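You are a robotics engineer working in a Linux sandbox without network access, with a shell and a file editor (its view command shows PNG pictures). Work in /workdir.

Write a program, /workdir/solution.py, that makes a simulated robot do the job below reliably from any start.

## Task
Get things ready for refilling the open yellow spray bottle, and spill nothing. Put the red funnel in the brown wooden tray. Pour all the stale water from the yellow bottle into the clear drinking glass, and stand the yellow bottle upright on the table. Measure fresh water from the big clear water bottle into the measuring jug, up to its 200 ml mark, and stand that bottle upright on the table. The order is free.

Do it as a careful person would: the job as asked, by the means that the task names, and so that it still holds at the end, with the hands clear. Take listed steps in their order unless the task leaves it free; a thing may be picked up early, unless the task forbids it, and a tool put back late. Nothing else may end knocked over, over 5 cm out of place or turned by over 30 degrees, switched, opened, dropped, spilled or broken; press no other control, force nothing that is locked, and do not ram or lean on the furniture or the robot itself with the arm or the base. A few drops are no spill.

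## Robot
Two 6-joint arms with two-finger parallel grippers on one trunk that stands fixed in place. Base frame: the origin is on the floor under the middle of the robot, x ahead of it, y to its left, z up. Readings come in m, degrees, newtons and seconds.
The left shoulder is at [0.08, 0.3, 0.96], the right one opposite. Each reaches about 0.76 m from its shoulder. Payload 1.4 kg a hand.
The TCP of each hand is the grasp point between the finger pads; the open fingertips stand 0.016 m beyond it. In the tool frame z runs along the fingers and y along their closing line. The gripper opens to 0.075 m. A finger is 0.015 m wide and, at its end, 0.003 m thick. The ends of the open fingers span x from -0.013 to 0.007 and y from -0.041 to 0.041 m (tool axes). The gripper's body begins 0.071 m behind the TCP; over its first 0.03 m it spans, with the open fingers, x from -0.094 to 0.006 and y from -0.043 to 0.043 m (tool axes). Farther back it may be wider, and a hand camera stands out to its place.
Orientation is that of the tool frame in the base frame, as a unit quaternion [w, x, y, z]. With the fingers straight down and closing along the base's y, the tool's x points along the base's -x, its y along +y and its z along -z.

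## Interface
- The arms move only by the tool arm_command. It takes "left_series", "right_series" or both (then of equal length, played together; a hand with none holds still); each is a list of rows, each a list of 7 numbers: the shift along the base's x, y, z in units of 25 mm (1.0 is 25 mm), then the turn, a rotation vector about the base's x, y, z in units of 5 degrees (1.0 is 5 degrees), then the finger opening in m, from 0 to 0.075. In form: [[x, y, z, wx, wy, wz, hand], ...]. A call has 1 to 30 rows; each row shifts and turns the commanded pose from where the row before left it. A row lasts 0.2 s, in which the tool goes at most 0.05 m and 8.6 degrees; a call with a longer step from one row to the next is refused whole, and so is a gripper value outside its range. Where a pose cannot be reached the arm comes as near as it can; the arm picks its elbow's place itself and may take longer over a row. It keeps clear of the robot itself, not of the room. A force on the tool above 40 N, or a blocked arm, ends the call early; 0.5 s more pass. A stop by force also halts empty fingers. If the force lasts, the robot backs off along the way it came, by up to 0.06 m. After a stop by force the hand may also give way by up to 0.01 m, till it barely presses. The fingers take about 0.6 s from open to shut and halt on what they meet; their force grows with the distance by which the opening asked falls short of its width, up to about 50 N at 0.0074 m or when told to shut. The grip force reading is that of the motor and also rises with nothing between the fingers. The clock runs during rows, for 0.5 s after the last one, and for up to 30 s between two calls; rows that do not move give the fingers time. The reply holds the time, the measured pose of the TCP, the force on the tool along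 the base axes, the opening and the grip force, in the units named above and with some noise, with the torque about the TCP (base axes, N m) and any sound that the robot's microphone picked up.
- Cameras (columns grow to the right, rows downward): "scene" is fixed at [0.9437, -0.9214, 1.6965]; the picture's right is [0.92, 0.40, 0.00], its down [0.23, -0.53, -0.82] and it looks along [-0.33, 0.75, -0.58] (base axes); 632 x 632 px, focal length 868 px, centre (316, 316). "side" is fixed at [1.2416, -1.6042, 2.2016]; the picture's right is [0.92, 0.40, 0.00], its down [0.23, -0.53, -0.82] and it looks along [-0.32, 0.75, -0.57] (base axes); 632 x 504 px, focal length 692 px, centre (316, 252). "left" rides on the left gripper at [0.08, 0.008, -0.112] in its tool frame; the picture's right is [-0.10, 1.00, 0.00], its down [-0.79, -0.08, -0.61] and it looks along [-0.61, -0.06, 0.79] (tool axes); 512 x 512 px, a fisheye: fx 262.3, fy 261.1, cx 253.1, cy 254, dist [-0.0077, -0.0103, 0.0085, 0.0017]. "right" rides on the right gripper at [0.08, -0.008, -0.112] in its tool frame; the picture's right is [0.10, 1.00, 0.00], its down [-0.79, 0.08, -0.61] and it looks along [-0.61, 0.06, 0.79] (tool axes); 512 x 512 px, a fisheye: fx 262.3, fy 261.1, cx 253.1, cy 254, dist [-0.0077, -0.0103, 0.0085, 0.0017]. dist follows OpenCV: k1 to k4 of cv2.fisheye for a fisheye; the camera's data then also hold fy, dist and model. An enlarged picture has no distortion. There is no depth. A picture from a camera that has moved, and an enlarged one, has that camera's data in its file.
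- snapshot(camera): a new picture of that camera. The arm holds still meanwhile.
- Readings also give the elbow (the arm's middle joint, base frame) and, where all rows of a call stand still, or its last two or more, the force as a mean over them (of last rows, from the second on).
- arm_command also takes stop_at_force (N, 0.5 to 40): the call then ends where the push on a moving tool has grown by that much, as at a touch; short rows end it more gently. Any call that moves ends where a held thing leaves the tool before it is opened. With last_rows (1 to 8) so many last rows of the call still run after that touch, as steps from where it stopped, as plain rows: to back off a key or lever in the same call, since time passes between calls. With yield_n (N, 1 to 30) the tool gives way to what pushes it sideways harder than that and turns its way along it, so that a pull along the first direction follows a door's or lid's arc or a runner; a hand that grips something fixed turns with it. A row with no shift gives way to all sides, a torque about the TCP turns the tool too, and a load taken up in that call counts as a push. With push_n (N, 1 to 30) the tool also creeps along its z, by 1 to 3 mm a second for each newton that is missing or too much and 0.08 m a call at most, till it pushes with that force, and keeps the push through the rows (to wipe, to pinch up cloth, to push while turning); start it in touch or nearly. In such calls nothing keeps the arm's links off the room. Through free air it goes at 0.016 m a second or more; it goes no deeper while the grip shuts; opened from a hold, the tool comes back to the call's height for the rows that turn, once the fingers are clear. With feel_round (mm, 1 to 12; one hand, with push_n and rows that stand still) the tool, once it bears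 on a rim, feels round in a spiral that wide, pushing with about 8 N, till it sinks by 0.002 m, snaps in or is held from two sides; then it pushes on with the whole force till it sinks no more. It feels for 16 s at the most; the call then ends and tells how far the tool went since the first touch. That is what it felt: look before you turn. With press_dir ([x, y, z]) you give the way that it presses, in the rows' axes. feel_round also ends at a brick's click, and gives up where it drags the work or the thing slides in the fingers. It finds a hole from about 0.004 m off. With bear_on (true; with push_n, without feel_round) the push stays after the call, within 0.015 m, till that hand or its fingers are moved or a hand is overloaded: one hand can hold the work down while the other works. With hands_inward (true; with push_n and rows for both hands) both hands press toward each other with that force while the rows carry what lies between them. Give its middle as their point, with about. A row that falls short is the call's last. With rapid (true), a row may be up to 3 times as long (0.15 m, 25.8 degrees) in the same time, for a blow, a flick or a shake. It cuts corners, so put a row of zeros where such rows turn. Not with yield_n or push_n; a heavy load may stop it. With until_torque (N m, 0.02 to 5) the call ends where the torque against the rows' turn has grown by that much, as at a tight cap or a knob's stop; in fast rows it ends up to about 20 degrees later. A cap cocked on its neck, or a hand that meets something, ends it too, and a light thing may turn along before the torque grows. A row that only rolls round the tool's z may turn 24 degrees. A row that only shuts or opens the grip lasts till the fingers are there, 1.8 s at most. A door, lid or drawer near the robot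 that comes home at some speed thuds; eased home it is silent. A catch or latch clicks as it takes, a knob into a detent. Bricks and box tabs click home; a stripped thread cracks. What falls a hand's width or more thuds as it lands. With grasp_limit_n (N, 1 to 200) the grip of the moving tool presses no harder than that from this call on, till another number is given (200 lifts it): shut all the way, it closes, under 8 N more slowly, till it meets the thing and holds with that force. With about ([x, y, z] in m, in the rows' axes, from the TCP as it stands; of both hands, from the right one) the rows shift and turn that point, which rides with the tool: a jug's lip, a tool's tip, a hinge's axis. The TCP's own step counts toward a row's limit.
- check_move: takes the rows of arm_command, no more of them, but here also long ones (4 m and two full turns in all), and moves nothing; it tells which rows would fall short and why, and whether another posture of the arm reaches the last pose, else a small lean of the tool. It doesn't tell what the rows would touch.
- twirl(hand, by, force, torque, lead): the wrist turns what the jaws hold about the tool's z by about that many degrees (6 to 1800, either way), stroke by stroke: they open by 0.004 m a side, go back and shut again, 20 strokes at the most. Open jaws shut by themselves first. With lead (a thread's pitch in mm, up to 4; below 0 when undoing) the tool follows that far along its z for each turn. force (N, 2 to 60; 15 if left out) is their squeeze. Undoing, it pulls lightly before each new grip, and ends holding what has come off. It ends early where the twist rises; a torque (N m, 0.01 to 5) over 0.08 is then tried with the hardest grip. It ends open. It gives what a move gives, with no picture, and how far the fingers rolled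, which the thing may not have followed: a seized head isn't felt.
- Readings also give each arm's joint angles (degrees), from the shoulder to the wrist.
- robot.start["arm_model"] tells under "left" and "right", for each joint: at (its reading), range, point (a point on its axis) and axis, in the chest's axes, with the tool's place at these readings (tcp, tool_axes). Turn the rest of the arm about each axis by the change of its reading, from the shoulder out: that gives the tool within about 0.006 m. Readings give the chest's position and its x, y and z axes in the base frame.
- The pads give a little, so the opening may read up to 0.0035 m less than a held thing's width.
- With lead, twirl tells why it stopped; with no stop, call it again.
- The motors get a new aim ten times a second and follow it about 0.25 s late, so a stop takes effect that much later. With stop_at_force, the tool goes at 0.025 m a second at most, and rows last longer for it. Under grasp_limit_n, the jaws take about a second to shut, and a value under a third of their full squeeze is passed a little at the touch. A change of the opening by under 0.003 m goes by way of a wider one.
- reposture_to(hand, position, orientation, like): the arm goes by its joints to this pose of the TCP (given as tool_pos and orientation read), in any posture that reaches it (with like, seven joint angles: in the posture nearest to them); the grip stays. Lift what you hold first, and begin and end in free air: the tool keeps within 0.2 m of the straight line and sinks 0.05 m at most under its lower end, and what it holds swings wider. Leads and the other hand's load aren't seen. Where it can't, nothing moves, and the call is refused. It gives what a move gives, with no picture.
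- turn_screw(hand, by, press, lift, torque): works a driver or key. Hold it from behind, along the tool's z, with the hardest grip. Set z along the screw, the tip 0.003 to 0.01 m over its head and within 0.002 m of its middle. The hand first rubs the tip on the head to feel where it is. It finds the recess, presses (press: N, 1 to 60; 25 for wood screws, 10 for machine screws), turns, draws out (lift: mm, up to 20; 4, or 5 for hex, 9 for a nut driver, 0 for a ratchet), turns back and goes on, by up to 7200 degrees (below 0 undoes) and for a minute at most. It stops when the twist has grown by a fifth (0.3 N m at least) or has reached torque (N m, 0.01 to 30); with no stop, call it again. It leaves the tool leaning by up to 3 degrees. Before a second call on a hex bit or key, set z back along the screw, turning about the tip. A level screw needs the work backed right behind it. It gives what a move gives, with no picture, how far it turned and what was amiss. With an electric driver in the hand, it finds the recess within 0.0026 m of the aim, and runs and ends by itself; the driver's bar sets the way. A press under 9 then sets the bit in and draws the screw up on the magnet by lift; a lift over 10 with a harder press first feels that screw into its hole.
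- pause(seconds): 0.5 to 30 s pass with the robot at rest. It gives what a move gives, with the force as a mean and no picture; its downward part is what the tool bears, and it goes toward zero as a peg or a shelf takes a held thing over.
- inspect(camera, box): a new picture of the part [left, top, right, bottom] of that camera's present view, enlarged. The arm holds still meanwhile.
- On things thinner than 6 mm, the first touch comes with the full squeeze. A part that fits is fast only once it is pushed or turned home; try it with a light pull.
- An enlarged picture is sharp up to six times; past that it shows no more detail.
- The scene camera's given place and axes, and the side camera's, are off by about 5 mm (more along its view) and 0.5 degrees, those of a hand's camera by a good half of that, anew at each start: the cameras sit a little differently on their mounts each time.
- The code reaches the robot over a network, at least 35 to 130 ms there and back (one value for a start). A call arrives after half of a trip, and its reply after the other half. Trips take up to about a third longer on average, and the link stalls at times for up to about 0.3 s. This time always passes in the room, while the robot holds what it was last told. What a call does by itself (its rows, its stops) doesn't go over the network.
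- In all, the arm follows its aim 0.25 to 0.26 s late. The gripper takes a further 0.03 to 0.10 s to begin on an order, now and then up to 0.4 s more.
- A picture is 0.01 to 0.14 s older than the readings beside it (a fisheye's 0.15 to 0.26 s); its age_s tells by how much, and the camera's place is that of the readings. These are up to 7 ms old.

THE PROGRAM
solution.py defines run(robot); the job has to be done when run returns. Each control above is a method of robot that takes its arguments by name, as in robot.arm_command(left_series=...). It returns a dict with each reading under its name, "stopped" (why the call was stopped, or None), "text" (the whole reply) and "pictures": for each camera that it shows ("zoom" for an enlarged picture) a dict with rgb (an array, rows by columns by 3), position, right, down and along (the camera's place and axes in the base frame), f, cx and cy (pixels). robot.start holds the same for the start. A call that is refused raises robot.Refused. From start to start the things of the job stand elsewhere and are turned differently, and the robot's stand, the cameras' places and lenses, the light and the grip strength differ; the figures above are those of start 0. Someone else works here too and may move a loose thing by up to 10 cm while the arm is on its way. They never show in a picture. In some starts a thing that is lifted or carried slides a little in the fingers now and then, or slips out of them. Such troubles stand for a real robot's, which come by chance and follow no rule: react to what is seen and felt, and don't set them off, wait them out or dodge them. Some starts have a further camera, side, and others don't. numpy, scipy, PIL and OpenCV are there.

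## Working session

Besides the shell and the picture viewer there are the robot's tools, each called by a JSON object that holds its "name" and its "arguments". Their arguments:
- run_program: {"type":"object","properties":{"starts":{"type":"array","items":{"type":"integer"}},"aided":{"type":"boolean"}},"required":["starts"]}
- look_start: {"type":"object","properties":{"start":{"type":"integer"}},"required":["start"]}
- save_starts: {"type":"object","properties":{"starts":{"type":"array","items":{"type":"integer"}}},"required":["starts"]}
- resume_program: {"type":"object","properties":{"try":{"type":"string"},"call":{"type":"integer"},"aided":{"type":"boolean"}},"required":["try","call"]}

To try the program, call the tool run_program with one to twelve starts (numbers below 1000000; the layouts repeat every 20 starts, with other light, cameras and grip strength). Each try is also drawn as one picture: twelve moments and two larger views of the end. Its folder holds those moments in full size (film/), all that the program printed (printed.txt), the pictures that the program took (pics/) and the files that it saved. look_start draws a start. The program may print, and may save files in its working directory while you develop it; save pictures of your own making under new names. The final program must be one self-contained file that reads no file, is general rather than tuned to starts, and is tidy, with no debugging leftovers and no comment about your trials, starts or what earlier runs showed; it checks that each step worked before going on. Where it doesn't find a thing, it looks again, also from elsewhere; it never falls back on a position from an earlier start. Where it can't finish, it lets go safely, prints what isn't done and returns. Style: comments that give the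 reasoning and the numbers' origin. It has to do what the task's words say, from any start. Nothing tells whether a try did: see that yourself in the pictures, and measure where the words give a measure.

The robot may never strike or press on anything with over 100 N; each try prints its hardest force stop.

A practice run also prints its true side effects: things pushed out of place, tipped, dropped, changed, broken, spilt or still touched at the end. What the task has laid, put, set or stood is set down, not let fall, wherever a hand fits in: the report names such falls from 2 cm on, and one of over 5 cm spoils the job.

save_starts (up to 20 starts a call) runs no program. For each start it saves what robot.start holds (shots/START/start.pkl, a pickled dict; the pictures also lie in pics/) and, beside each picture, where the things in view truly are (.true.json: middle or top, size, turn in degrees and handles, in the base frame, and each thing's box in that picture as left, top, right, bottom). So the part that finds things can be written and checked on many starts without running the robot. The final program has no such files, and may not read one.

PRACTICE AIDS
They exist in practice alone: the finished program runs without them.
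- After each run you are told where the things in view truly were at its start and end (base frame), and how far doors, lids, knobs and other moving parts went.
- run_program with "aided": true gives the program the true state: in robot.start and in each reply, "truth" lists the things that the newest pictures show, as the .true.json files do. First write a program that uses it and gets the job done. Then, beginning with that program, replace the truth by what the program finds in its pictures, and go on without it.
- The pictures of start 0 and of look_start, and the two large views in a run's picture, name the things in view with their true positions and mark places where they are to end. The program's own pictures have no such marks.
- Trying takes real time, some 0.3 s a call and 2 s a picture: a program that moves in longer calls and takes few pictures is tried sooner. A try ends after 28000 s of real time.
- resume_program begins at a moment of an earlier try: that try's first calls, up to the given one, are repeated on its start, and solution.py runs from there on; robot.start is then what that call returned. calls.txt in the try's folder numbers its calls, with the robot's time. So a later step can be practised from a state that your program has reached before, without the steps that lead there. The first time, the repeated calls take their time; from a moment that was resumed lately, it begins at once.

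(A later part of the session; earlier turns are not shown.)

```bash
cd /workdir; cat src/p2_room.py src/p3_plans.py
```

```text
# ---------------------------------------------------------------------------
# Keeping clear: the arms as spheres (x, y, z, radius), the room as posts and boxes.
# ---------------------------------------------------------------------------


def row(a, b, count, radius):
    return [(*p, radius) for p in np.linspace(a, b, count)]


UPPER_BALLS = np.array(row((0, 0, 30), (0, 0, 264), 6, 43)) / 1000
FORE_BALLS = np.array([(-25, 0, 0, 46)] + row((-60, 0, 40), (-60, 0, 205), 5, 42)) / 1000
WRIST_BALLS = np.array([(0, -12, 0, 42), (0, 12, 0, 42), (0, -15, 30, 33), (0, 15, 30, 33), (-60, 0, 70, 46)]) / 1000
PALM_BALLS = np.array(row((-44, 0, -170), (-44, 0, -115), 3, 32)
                      + [(x, y, -92, 24) for x in (-15, -72) for y in (-24, 24)]
                      + row((12, 0, -122), (60, 0, -122), 3, 12) + [(88, 0, -124, 19)]) / 1000  # with the camera
FINGER_BALLS = np.array([(0, 2, 10, 7), (0, 4, -4, 9), (0, 6, -21, 12), (1, 8, -41, 14), (2, 10, -62, 15),
                         (-12, 3, -5, 8), (-22, 5, -22, 12), (-34, 7, -40, 14), (-25, 9, -60, 16),
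                         (-52, 8, -61, 16), (-78, 4, -75, 16)]) / 1000
# Where the parts lie in the list that body() makes.
UPPER, FORE, HAND, CAMERA, FINGERS, LOAD = (slice(0, 6), slice(6, 17), slice(17, 50), slice(24, 28),
                                            slice(28, 50), slice(50, None))

# Posts (x, y, radius, height) that hold each thing, in its own frame.
POSTS = {
    "funnel": [(0, 0, 45, 15), (0, 0, 32, 32), (0, 0, 12, 64)],
    "yellow bottle": [(0, 0, 41, 65), (0, 0, 34, 100), (0, 0, 27, 130), (0, 0, 14, 154)],
    "big bottle": [(0, 0, 39, 265), (0, 0, 30, 290), (0, 0, 15, 316)],
    "glass": [(0, 0, 40, 92)],
    "jug": [(0, 0, 60, 145), (-57, 0, 17, 145), (70, 0, 13, 137), (90, 0, 12, 135)],
}
TRAY_WALLS = [((0, sign * 0.102, 0), (0.16, 0.008, 0.052)) for sign in (1, -1)] + \
             [((sign * 0.152, 0, 0), (0.008, 0.11, 0.062)) for sign in (1, -1)]
CLUTTER = 0.04  # whatever else lies on the table is lower than this
CELL = 0.01  # of the map of the table, which begins at MAP_CORNER
MAP_CORNER, MAP_SIZE = np.array([0.0, -0.7]), (100, 150)


def body(side, q, opening=OPEN, load=None):
    """Centres and radii of the spheres of an arm, and of the thing that it holds."""
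    finger = FINGER_BALLS + [0, opening / 2, 0, 0]
    hand = [PALM_BALLS, finger, finger * [1, -1, 1, 1]]
    if load is not None:
        balls = load.shape.balls()
        hand.append(np.c_[load.carry(balls[:, :3]), balls[:, 3]])
    upper, fore, wrist, _, tool = links(side, q)
    parts = ((upper, UPPER_BALLS), (fore, FORE_BALLS), (wrist, WRIST_BALLS), (tool, np.vstack(hand)))
    centres = np.concatenate([link.carry(balls[:, :3]) for link, balls in parts], -2)
    return centres.astype(np.float32), np.concatenate([balls[:, 3] for _, balls in parts]).astype(np.float32)


def from_posts(points, posts):
    x, y, radius, top = np.float32(posts).T
    beside = np.sqrt((points[..., :1] - x) ** 2 + (points[..., 1:2] - y) ** 2) - radius
    return np.sqrt((np.maximum(beside, 0) ** 2 + np.maximum(points[..., 2:] - top, 0) ** 2).min(-1))


def from_box(points, centre, half):
    return norm(np.maximum(np.abs(points - np.float32(centre)) - np.float32(half), 0), axis=-1)


def between(a, a_radii, b, b_radii):
    """For each sphere of a, the gap to the nearest sphere of b."""
    squares = (a * a).sum(-1)[..., None] + (b * b).sum(-1)[..., None, :] - 2 * a @ inverse(b)
    return (np.sqrt(np.maximum(squares, 0)) - b_radii).min(-1) - a_radii


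def posts_of(thing):
    if thing.tilt() > rad(15):  # it has fallen over
        balls = thing.shape.balls()
        centres = thing.carry(balls[:, :3])
        return np.c_[centres[:, :2], balls[:, 3], centres[:, 2] + balls[:, 3]]
    posts = np.array(POSTS[thing.name]) / 1000
    centres = thing.carry(posts[:, :3] * [1, 1, 0])
    return np.c_[centres[:, :2], posts[:, 2], thing.p[2] + posts[:, 3]]


class Room:
    """What is known to stand about, and how near a posture comes to it."""

    def __init__(self):
        self.things = {}  # those that stand free, by name
        self.arms = {}  # the spheres of each arm as it stands
        self.wall = None  # (normal, offset) of the wall behind the table
        self.open_table = np.ones(MAP_SIZE, np.float32)  # each cell's distance from clutter

    def copy(self):
        other = copy.copy(self)
        other.things, other.arms = dict(self.things), dict(self.arms)
        return other

    def gap(self, side, q, opening=OPEN, load=None, target=None, landing=False):
        """The least gap of each posture; negative where it touches or can't be taken.

        The fingers may come near the target; a landing load may come near the table.
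        """
        q = np.asarray(q)
        flat = q.reshape(-1, 6)
        gaps = np.full(len(flat), -1.0)
        possible = np.flatnonzero(leeway(flat) > rad(1))
        for start in range(0, len(possible), 1000):
            some = possible[start:start + 1000]
            gaps[some] = self._gap(side, flat[some], opening, load, target, landing)
        return gaps.reshape(q.shape[:-1])

    def _gap(self, side, q, opening, load, target, landing):
        c, r = body(side, q, opening, load)
        cell = np.clip(((c[..., :2] - MAP_CORNER) / CELL).astype(int), 0, np.subtract(MAP_SIZE, 1))
        height = c[..., 2] - TABLE
        d = np.minimum(height, np.hypot(self.open_table[cell[..., 0], cell[..., 1]], np.maximum(height - CLUTTER, 0)))
        if landing:
            d[:, LOAD] = d[:, FINGERS] = 1
        d = np.minimum(d, from_box(c, (0.0425, 0, 0.825), (0.12, 0.432, 0.032)))  # the beam
        d = np.minimum(d, from_posts(c, [(-0.04, 0, 0.035, 2)]))  # the mast on it
        for name, thing in self.things.items():
            if name == "tray":
                inside = np.float32((c - thing.p) @ thing.R)
                near = np.min([from_box(inside, *wall) for wall in TRAY_WALLS], 0)
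            elif load is None or name != load.name:
                near = from_posts(c, posts_of(thing))
            else:
                continue
            if name == target:
                near[:, FINGERS] = 1
            d = np.minimum(d, near)
        if self.wall is not None:  # tall things stand along the wall, up to 0.11 m out and 0.22 m high
            d = np.minimum(d, self.wall[1] - c @ self.wall[0] - np.interp(height, (0.24, 0.32), (0.11, 0.03)))
        d = (d - r).min(1)
        # The robot keeps clear of itself by its own model, so these need no further margin.
        own = [between(c[:, 12:], r[12:], c[:, :4], r[:4]),
               between(c[:, CAMERA], r[CAMERA], c[:, FORE], r[FORE]),
               from_posts(c[:, 12:], [(*BASE[side][:2], 0.045, 1.0)]) - r[12:]]
        d = np.minimum(d, np.hstack(own).min(1) + 0.015)
        if load is not None:
            d = np.minimum(d, between(c[:, LOAD], r[LOAD], c[:, :17], r[:17]).min(1))
        if OTHER[side] in self.arms:
            d = np.minimum(d, between(c, r, *self.arms[OTHER[side]]).min(1) - 0.01)
        # The rows are tool poses; they name one posture only with the wrist in front of the shoulder.
        wrist = links(side, q)[3].p - BASE[side]
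        ahead = (wrist * heading(q[:, 0])).sum(-1) > 0.08
        return np.where(ahead & (q[:, 1:4].sum(1) > 0), d, -1)


TRAVEL = np.array([0.45, 0.45, 0.4, 0.3, 0.22, 0.16])  # how far a radian of each joint moves the hand


def travel(a, b):
    return norm((b - a) * TRAVEL, axis=-1)


def route(room, side, start, goal, opening=OPEN, load=None, most_tilt=np.pi):
    """Postures that lead from start to goal in straight lines of the joints, or None.

    The margin grows with the way from either end, up to the widest for which a way is found.
    """
    ends = room.gap(side, [start, goal], opening, load)
    rng = np.random.default_rng(0)

    def free(a, b):
        """The free part of the line from a to b, and whether that is all of it."""
        q = np.linspace(a, b, int(travel(a, b) / 0.012) + 2)
        need = np.minimum(ends[0] + 0.15 * travel(q, start), ends[1] + 0.15 * travel(q, goal)) - 0.003
        good = room.gap(side, q, opening, load) >= np.minimum(need, margin)
        if load is not None:
            good &= (forward(side, q) @ load).tilt() <= most_tilt
        return q[:len(q) if good.all() else good.argmin()], good.all()

    def grow(tree, aim):
        nearest = int(travel(np.array([q for q, _ in tree]), aim).argmin())
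        q, arrived = free(tree[nearest][0], aim)
        if len(q) > 1:
            tree.append((q[-1] if arrived else q[max(1, 3 * len(q) // 4 - 1)], nearest))
        return len(q) > 1, arrived

    def branch(tree):
        index = len(tree) - 1
        while index >= 0:
            q, index = tree[index]
            yield q

    def shorten(path):
        for _ in range(50):
            if len(path) > 2:
                i, j = sorted(rng.choice(len(path) - 1, 2, replace=False))
                a = path[i] + (path[i + 1] - path[i]) * rng.random() ** 2
                b = path[j + 1] + (path[j] - path[j + 1]) * rng.random() ** 2
                if free(a, b)[1]:
                    path = path[:i + 1] + [a, b] + path[j + 1:]
        kept, i = [start], 0
        while i < len(path) - 1:
            i = next(j for j in range(len(path) - 1, i, -1) if j == i + 1 or free(path[i], path[j])[1])
            kept.append(path[i])
        return kept

    if ends[1] <= 0:
        return None
    for margin, attempts in ((0.05, 150), (0.035, 300), (0.022, 600), (0.012, 1200)):
        if free(start, goal)[1]:
            return [start, goal]
        trees = [(start, -1)], [(goal, -1)]
        for attempt in range(attempts):  # two trees that grow toward each other (RRT-connect)
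            one, two = trees[attempt % 2], trees[1 - attempt % 2]
            aim = start + (goal - start) * rng.uniform(-0.1, 1.1) + rng.normal(size=6) * rng.uniform(0.15, 0.8)
            if grow(one, np.clip(aim, LOW + 0.1, HIGH - 0.1))[0] and grow(two, one[-1][0])[1]:
                return shorten(list(branch(trees[0]))[::-1] + list(branch(trees[1]))[1:])
    return None


# ---------------------------------------------------------------------------
# Plans: how to take a thing so that it can also be poured or put down.
# ---------------------------------------------------------------------------

# height: of the grip on the thing; seat: where that point of its axis lies in the tool frame;
# dips: of the fingers under the level; standoff: the length of the straight way in.
GRIPS = {
    "funnel": SimpleNamespace(height=0.053, seat=(-0.002, 0, 0.004), dips=(25, 30, 35, 40, 50, 60, 75),
                              standoff=0.06, opening=0.05, width=0.012, rise=0.06),
    # Low enough on the cone, and flat enough, for the mouth to stand clear of the fingers.
    "yellow bottle": SimpleNamespace(height=0.095, seat=(-0.004, 0, -0.004), dips=(15, 20, 25, 30),
                                     standoff=0.075, opening=OPEN, width=0.057, rise=0.06),
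    # Only its waist fits between the jaws, and only with the fingers nearly level.
    "big bottle": SimpleNamespace(height=0.191, seat=(-0.005, 0, -0.008), dips=(0, 8, 16, 24),
                                  standoff=0.08, opening=OPEN, width=0.068, rise=0.06),
}
# tilts: from before the water reaches the lip to the most that is needed; above: the lip's
# height over the rim at those tilts; short: how far the lip stays short of the middle.
POURS = {
    "yellow bottle": SimpleNamespace(into="glass", tilts=rad([65, 80, 95, 108, 120, 130]), short=0.01,
                                     above=[0.085, 0.06, 0.042, 0.032, 0.025, 0.022]),
    "big bottle": SimpleNamespace(into="jug", tilts=rad([55, 68, 78, 86, 94]), short=0.015,
                                  above=[0.13, 0.085, 0.058, 0.046, 0.04]),
}
# Parked, a hand is above all things, hides none from the room's cameras, and overlooks the table itself.
PARK = {side: rad([12 * sign, -36, 98, 67, 5 * sign, 45 * sign]) for side, sign in SIGN.items()}
AZIMUTHS = rad(np.arange(-180, 180, 7.5))


def merit(gaps, q):
    """How good paths are (last axis: along the path): wide gaps, and joints far from their ends.

    The readings are off by up to 15 mm and 6 degrees, so more than twice that gains nothing.
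    """
    gap, spare = gaps.min(-1), deg(leeway(q).min(-1))
    value = -np.exp(-gap / 0.012) - 0.6 * np.exp(-spare / 4)
    return np.where((gap > 0.006) & (spare > 2.5), value, -np.inf)


def in_hand(name, dip):
    """The pose of a thing in the tool frame when it is gripped with that dip."""
    grip, R = GRIPS[name], pointing(0, dip).T
    return Thing(name, grip.seat - R @ UP * grip.height, R)


def way_in(name, tool):
    """The direction in which the hand comes: level onto a bottle, along the fingers onto the funnel."""
    return tool.R[..., 2] if name == "funnel" else unit(tool.R[..., 2] * [1, 1, 0])


def landings(room, side, load, places, turns):
    """Rate standing the load on each place, turned by each angle; the same as picking it up there."""
    grip = GRIPS[load.name]
    tool = Pose(places, turns) @ load.inv()
    steps = np.linspace(0, 1, 4)[:, None]
    tools = Pose(tool.p[:, None], tool.R[:, None])
    back = solve(side, tools.shifted(-way_in(load.name, tool)[:, None] * steps * grip.standoff))
    up = solve(side, tools.shifted(UP * steps * grip.rise))
    q = np.concatenate([back, up], 1)
    gaps = np.full(q.shape[:2], -1.0)
    k = leeway(q).min(1) > 0
    rest = room.copy()
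    rest.things.pop(load.name, None)
    gaps[k] = np.hstack([rest.gap(side, back[k], grip.opening),
                         rest.gap(side, up[k], grip.width, load, landing=True)])
    return merit(gaps, q), q


def pour_path(load, receiver, azimuth, spin, extra, tilts):
    """Tool poses that tip the load toward azimuth with its lip over the receiver."""
    pour, shape = POURS[load.name], load.shape
    azimuth, spin, extra = (np.asarray(a)[..., None] for a in (azimuth, spin, extra))
    height = receiver.shape.height + np.interp(tilts, pour.tilts, pour.above) + extra
    lip = receiver.p + UP * height[..., None] - heading(azimuth) * pour.short
    R = about(2, azimuth) @ about(1, tilts)
    return Pose(lip - R @ [shape.r[-1], 0, shape.height], R @ about(2, spin)) @ load.inv()


def pours(room, side, load):
    """The ways to pour with the load as it is held, best first."""
    pour, grip = POURS[load.name], GRIPS[load.name]
    azimuth, spin, extra = combinations(AZIMUTHS, AZIMUTHS, (0, 0.015, 0.03))
    tools = pour_path(load, room.things[pour.into], azimuth, spin, extra, pour.tilts)
    q = solve(side, tools)
    # Weight that twists about the closing line is held by friction alone, across it by the pads' shape.
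    lever = np.cross((tools @ load).R[..., 2], UP)
    twist = np.abs((lever * tools.R[..., 1]).sum(-1)).max(-1)
    k = np.flatnonzero((leeway(q).min(1) > rad(2.5)) & (np.abs(np.diff(q, axis=1)).max((1, 2)) < 0.7))
    value = merit(room.gap(side, q[k], grip.width, load), q[k]) - 4 * extra[k]
    value -= (0.8 if load.name == "big bottle" else 0.15) * twist[k] ** 2
    order = np.argsort(-value)[:np.isfinite(value).sum()]
    return [SimpleNamespace(value=value[i], q=q[k[i]], style=(azimuth[k[i]], spin[k[i]], extra[k[i]])) for i in order[:300]]


def tray_places(room, side, load):
    """The ways to put the load down in the tray, best first."""
    tray = room.things["tray"]
    reach = TRAY_INSIDE - load.shape.r.max() - 0.016
    x, y, azimuth, lean = combinations(np.linspace(-1, 1, 7) * reach[0], np.linspace(-1, 1, 4) * reach[1],
                                       AZIMUTHS[12:37], rad([0, 10, 20]))
    # Leaning the load lets a steep grip reach farther; its low edge then lands first.
    z = TRAY_FLOOR + load.shape.r.max() * np.sin(lean)
    places = tray.carry(np.c_[x, y, z])
    turns = about(2, azimuth) @ about(1, -lean)
    value, q = landings(room, side, load, places, turns)
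    value -= 1.2 * lean
    order = np.argsort(-value)[:np.isfinite(value).sum()]
    return [SimpleNamespace(value=value[i], q=q[i], pose=Pose(places[i], turns[i])) for i in order[:300]]


def plans(room, name):
    """The ways to take a thing and use it, best first."""
    found = []
    for side, dip in itertools.product(SIGN, rad(GRIPS[name].dips)):
        free = room.copy()
        free.arms = {OTHER[side]: body(OTHER[side], PARK[OTHER[side]])}
        load = in_hand(name, dip)
        value, q = landings(free, side, load, np.tile(room.things[name].p, (len(AZIMUTHS), 1)), about(2, AZIMUTHS))
        if not np.isfinite(value).any():
            continue
        uses = pours(free, side, load) if name in POURS else tray_places(free, side, load)
        if not uses:
            continue
        begins = np.array([use.q[0] for use in uses])
        for i in np.flatnonzero(np.isfinite(value)):
            total = value[i] + np.array([use.value for use in uses]) - 0.15 * travel(q[i, -1], begins)
            found.append(SimpleNamespace(value=total.max() - 0.15 * dip * (name in POURS) - 0.05 * abs(q[i, 0, 4]),
                                         side=side, load=load, azimuth=AZIMUTHS[i], dip=dip, q=q[i],
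                                         use=uses[total.argmax()], parts=(value[i], uses[total.argmax()].value)))
    return sorted(found, key=lambda plan: -plan.value)
```

```bash
cd /workdir; cat src/p4_vision.py src/p5_arm.py
```

```text
# ---------------------------------------------------------------------------
# Seeing: the known outlines are laid over the pictures and drawn onto their edges.
# ---------------------------------------------------------------------------

# Pictures are used as log brightness, yellowness and redness. The last two ignore shadows,
# and on the pine table a clear thing shows as a patch of little yellowness.
CHANNEL_WEIGHT = np.float32([1, 2, 1.5])
TINTS = {"funnel": (0, 0, 2.5), "yellow bottle": (0, 2.5, -2.5), "glass": (0, -5, 0), "jug": (0, -5, 0),
         "big bottle": (0, -5, 0), "tray": (0, 0, 5), "beam": (-2, 0, 0), "fingers": (-2, 0, 0)}


def camera_pose(picture):
    u, _, vt = np.linalg.svd(np.array([picture["right"], picture["down"], picture["along"]]).T)
    return Pose(picture["position"], u @ vt)


class View:
    """A picture, the pose of its camera, and the spheres of the arms that may hide things in it."""

    def __init__(self, picture, camera, screens):
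        self.lens, self.camera, self.screens = picture, camera, screens
        self.fisheye = picture.get("model") == "fisheye"
        log = np.log(cv2.GaussianBlur(picture["rgb"].astype(np.float32), (0, 0), 0.8) + 12)
        red, green, blue = log[..., 0], log[..., 1], log[..., 2]
        self.channels = np.dstack([log.mean(2), (red + green) / 2 - blue, red - green])
        self.maps = {}

    def project(self, points):
        d, lens = (points - self.camera.p) @ self.camera.R, self.lens
        if self.fisheye:
            r = np.hypot(d[..., :1], d[..., 1:2]) + 1e-12
            angle = np.arctan2(r, d[..., 2:])
            scale = angle * np.polyval([*lens["dist"][::-1], 1], angle**2) / r
        else:
            scale = 1 / np.maximum(d[..., 2:], 1e-3)
        return d[..., :2] * scale * (lens["f"], lens.get("fy", lens["f"])) + (lens["cx"], lens["cy"])

    def sample(self, points):
        u = self.project(points).astype(np.float32)
        return cv2.remap(self.channels, u[..., 0], u[..., 1], cv2.INTER_LINEAR, borderMode=cv2.BORDER_REPLICATE)

    def frames(self, points):
        """Which points lie in the picture (a fisheye's round picture ends 62 degrees off its axis)."""
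        u, size = self.project(points), self.channels.shape[1::-1]
        return ((u > 3) & (u < np.subtract(size, 4))).all(-1) & (unit(points - self.camera.p) @ self.camera.R[:, 2] > 0.47)

    def sees(self, points):
        centres, radii = self.screens[0] - self.camera.p, self.screens[1]
        sight = points - self.camera.p
        along = unit(sight) @ centres.T
        nearest = np.clip(along, 0, norm(sight, axis=-1, keepdims=True))
        return self.frames(points) & ((centres**2).sum(-1) - 2 * nearest * along + nearest**2 > radii**2).all(-1)

    def pixel(self, points):
        """The size of a pixel at these points."""
        sight = points - self.camera.p
        slant = 1 if self.fisheye else np.abs(unit(sight) @ self.camera.R[:, 2]) ** 1.5
        return norm(sight, axis=-1) / self.lens["f"] * slant

    def edges(self, thing, reach):
        """For each visible point of the outline, the offsets and strengths of the edges near it."""
        points, normals, kinds = thing.contour(self.camera.p)
        seen = self.sees(points)
        if seen.sum() < 6:
            return None
        points, normals, kinds = points[seen], normals[seen], kinds[seen]
        pixel = np.maximum(self.pixel(points), 0.0004)
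        n = int(min(reach / np.median(pixel), 40)) + 4
        offsets = np.arange(-n, n + 1) * pixel[:, None]
        strip = self.sample(points[:, None] + offsets[..., None] * normals[:, None])
        step, ridge = np.zeros_like(strip), np.zeros(strip.shape[:2])
        step[:, 1:-1] = strip[:, :-2] - strip[:, 2:]
        edge = norm(step * CHANNEL_WEIGHT, axis=-1) + 0.4 * np.clip(step @ TINTS[thing.name], -0.3, 0.6)
        w, white = int(np.clip(round(0.002 / np.median(pixel)), 2, 4)), strip @ (1, -0.7, 0)
        before, after = white[:, :-2 * w], white[:, 2 * w:]
        ridge[:, w:-w] = 2 * white[:, w:-w] - np.maximum(before, after) - (before + after) / 2
        answer = np.maximum(np.where(kinds[:, None] == RIDGE, ridge, edge), 0)
        peak = np.zeros(answer.shape, bool)
        peak[:, 1:-1] = (answer[:, 1:-1] > answer[:, :-2]) & (answer[:, 1:-1] >= answer[:, 2:])
        rows, best = np.arange(len(points))[:, None], np.clip(np.argsort(-answer * peak, 1)[:, :6], 1, 2 * n - 1)
        a, b, c = (answer[rows, best + k] for k in (-1, 0, 1))
        offset = (best - n + np.clip((a - c) / (2 * (a - 2 * b + c) - 1e-9), -0.5, 0.5)) * pixel[:, None]
        strength = peak[rows, best] * b**2 / (b**2 + 0.12**2)
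        return SimpleNamespace(points=points, normals=normals, pixel=pixel, offset=offset, strength=strength,
                               share=seen.mean())

    def agreement(self, thing, tolerance=0.001):
        """The share of the visible outline that lies on edges, and the share that is visible."""
        e = self.edges(thing, 3 * tolerance)
        if e is None:
            return 0.0, 0.0
        near = np.exp(-0.5 * (e.offset / np.hypot(e.pixel, tolerance)[:, None]) ** 2)
        return (e.strength * near).max(1).mean(), e.share

    def blurred(self, blur):
        """Maps of the edges in eight directions, and the channels, spread by so many pixels."""
        if blur not in self.maps:
            smooth = cv2.GaussianBlur(self.channels, (0, 0), blur * 0.3) * CHANNEL_WEIGHT * max(1, blur / 2) / 4
            gx, gy = cv2.Sobel(smooth, -1, 1, 0), cv2.Sobel(smooth, -1, 0, 1)
            xx, yy, xy = (gx * gx).sum(2), (gy * gy).sum(2), (gx * gy).sum(2)
            disc = cv2.getStructuringElement(cv2.MORPH_ELLIPSE, (2 * round(blur * 0.7) + 1,) * 2)
            maps = []
            for a in np.arange(8) * np.pi / 4:
                e = np.maximum((xx - yy) * float(np.cos(a)) + 2 * xy * float(np.sin(a)) - 0.3 * (xx + yy), 0)
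                maps.append(cv2.GaussianBlur(cv2.dilate(e / (e + 0.1**2), disc), (0, 0), blur / 2))
            self.maps[blur] = np.array(maps), cv2.GaussianBlur(self.channels, (0, 0), blur / 2)
        return self.maps[blur]

    def evidence(self, name, points, normals, kinds, tolerance):
        """A coarse rating of many outlines at once (first axis), point by point."""
        pixel = np.median(self.pixel(points[len(points) // 2]))
        edges, channels = self.blurred(int(np.clip(round(tolerance / pixel), 1, 12)))
        u = self.project(points)
        out = self.project(points + normals * (0.003 + tolerance)) - u
        along = self.project(points + np.cross(normals, points - self.camera.p) * 0.001) - u
        direction = np.round(np.arctan2(along[..., 1], along[..., 0]) * 8 / np.pi + 4).astype(int) % 8

        def cell(v):
            v = np.clip(v + 0.5, 0, np.subtract(channels.shape[1::-1], 1)).astype(int)
            return v[..., 1], v[..., 0]

        tint, edge = channels @ np.float32(TINTS[name]), edges[(direction, *cell(u))]
        contrast = np.clip(tint[cell(u - out)] - tint[cell(u + out)], -0.5, 1)
        return np.where(kinds == RIDGE, edge, (edge + contrast) / 2)


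def fit(pairs, slack, reach):
    """Move the poses in slack so that the outlines of (view, thing) pairs come onto edges.

    slack gives each pose's six uncertainties (0 holds it fast); reach is how far off the
    outlines may be. Every point is drawn to all edges near it, ever more choosily.
    """
    poses = list(slack)
    sigma = np.concatenate([slack[pose] for pose in poses])
    free, moved = sigma > 0, np.zeros(len(sigma))
    for reach in np.maximum(reach / np.array([1, 2, 4]), 0.002):
        rows, found = [], []
        for view, thing in pairs:
            e = view.edges(thing, 1.5 * reach)
            if e is not None:
                signs = [(pose is thing) - (pose is view.camera) for pose in poses]
                rows.append(np.hstack([sign * np.c_[e.normals, np.cross(e.points - pose.p, e.normals)]
                                       for sign, pose in zip(signs, poses)])[:, free])
                found.append(e)
        if not rows:
            return
        J, step = np.vstack(rows), np.zeros(len(sigma))
        pixel, offset, strength = (np.concatenate([getattr(e, k) for e in found]) for k in ("pixel", "offset", "strength"))
        for spread in np.geomspace(0.6 * reach, max(0.12 * reach, 0.0004), 7):
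            tolerance = np.hypot(spread, 0.8 * pixel)
            pull = strength * np.exp(-0.5 * ((offset - (J @ step[free])[:, None]) / tolerance[:, None]) ** 2)
            total = pull.sum(1) + 1e-9
            weight = total / (total + 0.2) / (2 * tolerance) ** 2
            step[free] = np.linalg.solve(J.T @ (J * weight[:, None]) + np.diag(sigma[free] ** -2),
                                         J.T @ (weight * (pull * offset).sum(1) / total) - moved[free] / sigma[free] ** 2)
        moved += step
        for pose, part in zip(poses, step.reshape(-1, 6)):
            pose.nudge(part)


def aim(view, things, span, rolls=(0,)):
    """Search the camera's pointing error, up to span radians, and turn the camera by it."""
    eye, steps = view.camera.p, np.linspace(-span, span, 25)
    errors = np.stack(combinations(steps, steps, rolls), -1)
    turns, score, weight = turn(errors @ view.camera.R.T), 0, 0
    for thing in things:
        points, normals, kinds = thing.contour(eye, 0.01)
        k = view.sees(points)
        if k.sum() > 5:
            shifted = eye + (points[k] - eye) @ turns
            e = view.evidence(thing.name, shifted, normals[k] @ turns, kinds[k], 0.06 * span * norm(points[k].mean(0) - eye))
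            score = score + np.where(view.frames(shifted), e, 0.15).sum(1) / k.sum() ** 0.5
            weight += k.sum() ** 0.5
    if weight:
        view.camera.R = turns[np.argmax(score / weight - 0.03 * ((errors / span) ** 2).sum(1))] @ view.camera.R


def agreement(views, thing, tolerance=0.001):
    """The views' agreement with a pose, weighed by how much each sees; and the most that one sees."""
    rating, share = np.array([view.agreement(thing, tolerance) for view in views]).T
    return (rating @ share + 0.03) / (share.sum() + 0.1), share.max()


def candidates(views, name, centre, half, count):
    """The likeliest poses of a thing that stands on the table within a rectangle."""
    step, yaws = (0.016, rad(np.arange(0, 180, 7.5))) if name == "tray" else (0.008, [0.0])
    axes = [np.arange(c - h, c + h, step) for c, h in zip(centre, half)]
    places = np.dstack([*np.meshgrid(*axes, indexing="ij"), np.full([len(a) for a in axes], TABLE)])
    score = np.zeros((len(yaws),) + places.shape[:2], np.float32)
    tiles = itertools.product(*(np.array_split(np.arange(len(a)), int(len(a) / 16) + 1) for a in axes))
    for (i, j), view in itertools.product(list(tiles), views):  # within a tile the outline hardly changes
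        tile = places[np.ix_(i, j)].reshape(-1, 1, 3)
        for k, yaw in enumerate(yaws):
            thing = Thing(name, tile.mean((0, 1)), about(2, yaw))
            points, normals, kinds = thing.contour(view.camera.p, 0.016 if name == "tray" else 0.01)
            points = points + tile - thing.p
            seen = view.frames(points)
            if seen.any():
                e = view.evidence(name, points, normals, kinds, 0.6 * step)
                score[k][np.ix_(i, j)] += np.where(seen, e, 0.12).mean(1).reshape(len(i), len(j))
    best, found = score.max(0), []
    for _ in range(count):
        i, j = np.unravel_index(best.argmax(), best.shape)
        found.append(Thing(name, places[i, j], about(2, yaws[score[:, i, j].argmax()])))
        found[-1].score = best[i, j] / len(views)
        best[norm(places - places[i, j], axis=-1) < 3 * step] = -1
    return found


# ---------------------------------------------------------------------------
# Moving an arm. Postures here are true ones; the motors read them less an offset.
# ---------------------------------------------------------------------------


class Trouble(Exception):
    """A step did not work out; the job may be tried again from where things stand."""


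class Moved(Trouble):
    """A thing is no longer where the plan had it."""


class Dropped(Trouble):
    """The held thing has left the fingers."""


class Arm:
    def __init__(self, robot, side):
        self.robot, self.side = robot, side
        self.opening, self.load = OPEN, None
        self.offset = np.zeros(6)  # true less read angles, from the hand camera's pictures
        self.trim = np.zeros(6)  # what the soft joints must be told beyond where they are to go
        self.note(robot.start)
        self.told = self.read  # the posture last commanded
        seen = forward(side, self.read).inv() @ camera_pose(robot.start["pictures"][side])
        self.mount = Pose((0.08, 0.008 * SIGN[side], -0.112), seen.R)

    def note(self, reply):
        """Keep the readings; their seven angles hold one idle joint and are mirrored on the left."""
        a, mirror = rad(reply[self.side + "_joint angles"]), -SIGN[self.side]
        self.read = np.array([mirror * a[0], a[1], a[3], a[4], mirror * (a[5] - np.pi / 2), mirror * a[6]])
        self.width = reply[self.side + "_gripper_width"]
        self.time = reply["time"]

    @property
    def posture(self):
        return self.read + self.offset

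    @property
    def tool(self):
        return forward(self.side, self.posture)

    def balls(self):
        return body(self.side, self.posture, self.width, self.load)

    def play(self, postures):
        """Command these motor postures, one for each row."""
        poses = forward(self.side, np.vstack([self.told, postures]))
        turns = deg(rotvec(poses.R[1:] @ inverse(poses.R[:-1])))
        rows = np.c_[np.diff(poses.p, axis=0) / 0.025, turns / 5, np.full(len(turns), self.opening)]
        reply = self.robot.arm_command(**{self.side + "_series": rows.tolist()})
        self.note(reply)
        self.told = postures[-1]
        if reply["stopped"]:
            self.told, self.trim = self.read, np.zeros(6)
        if self.load is not None and self.width < GRIPS[self.load.name].width / 3:
            raise Dropped(f"the {self.load.name} left the fingers")
        if reply["stopped"]:
            raise Trouble(f"the {self.side} arm was stopped: {reply['stopped']}")

    def glide(self, goal, pace=1.0, rest=0):
        """Go to a posture in a straight line of the joints, easing in and out so that water stays calm."""
        start = self.told
        end = np.clip(goal - self.offset + self.trim, LOW + 0.005, HIGH - 0.005)
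        poses = forward(self.side, np.linspace(start, end, 21))
        shift = norm(np.diff(poses.p, axis=0), axis=1).max() * 20
        swing = max(norm(rotvec(poses.R[1:] @ inverse(poses.R[:-1])), axis=1).max() * 20, np.abs(end - start).max())
        rows = np.pi / 2 * max(shift / 0.045, swing / rad(8)) / pace  # a row may go 0.05 m and 8.6 degrees
        calls = int(rows / 26) + 1
        ease = (1 - np.cos(np.linspace(0, np.pi, int(rows / calls) + 2)[1:])) / 2
        for k in range(calls):
            shares = (k + np.append(ease, np.ones(rest * (k == calls - 1)))) / calls
            self.play(start + (end - start) * shares[:, None])

    def step(self, goal, pace=0.5):
        """Go to a posture near by, and learn from what is left over for the next step."""
        self.glide(goal, pace, rest=1)
        self.trim = np.clip(self.trim + 0.7 * (goal - self.posture), -rad(4), rad(4))

    def settle(self, goal, within=0.0015):
        for _ in range(4):
            self.step(goal)
            left = forward(self.side, goal).inv() @ self.tool
            if norm(left.p) < within and norm(rotvec(left.R)) < within * 10:
                return

    def reach(self, tool):
        """The posture for a tool pose."""
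        q = solve(self.side, tool)
        if leeway(q - self.offset).min() < -rad(1):
            raise Trouble(f"a pose is out of the {self.side} arm's reach")
        return q

    def slide(self, goal, stride=0.02):
        """Take the tool to a pose along a straight line, in strides that correct one another."""
        start = self.tool
        for share in np.linspace(0, 1, int(norm(goal.p - start.p) / stride) + 2)[1:]:
            R = turn(rotvec(goal.R @ start.R.T) * share) @ start.R
            self.step(self.reach(Pose(start.p + (goal.p - start.p) * share, R)))

    def grip(self, opening):
        self.opening = opening
        self.play(np.tile(self.told, (5, 1)))
```

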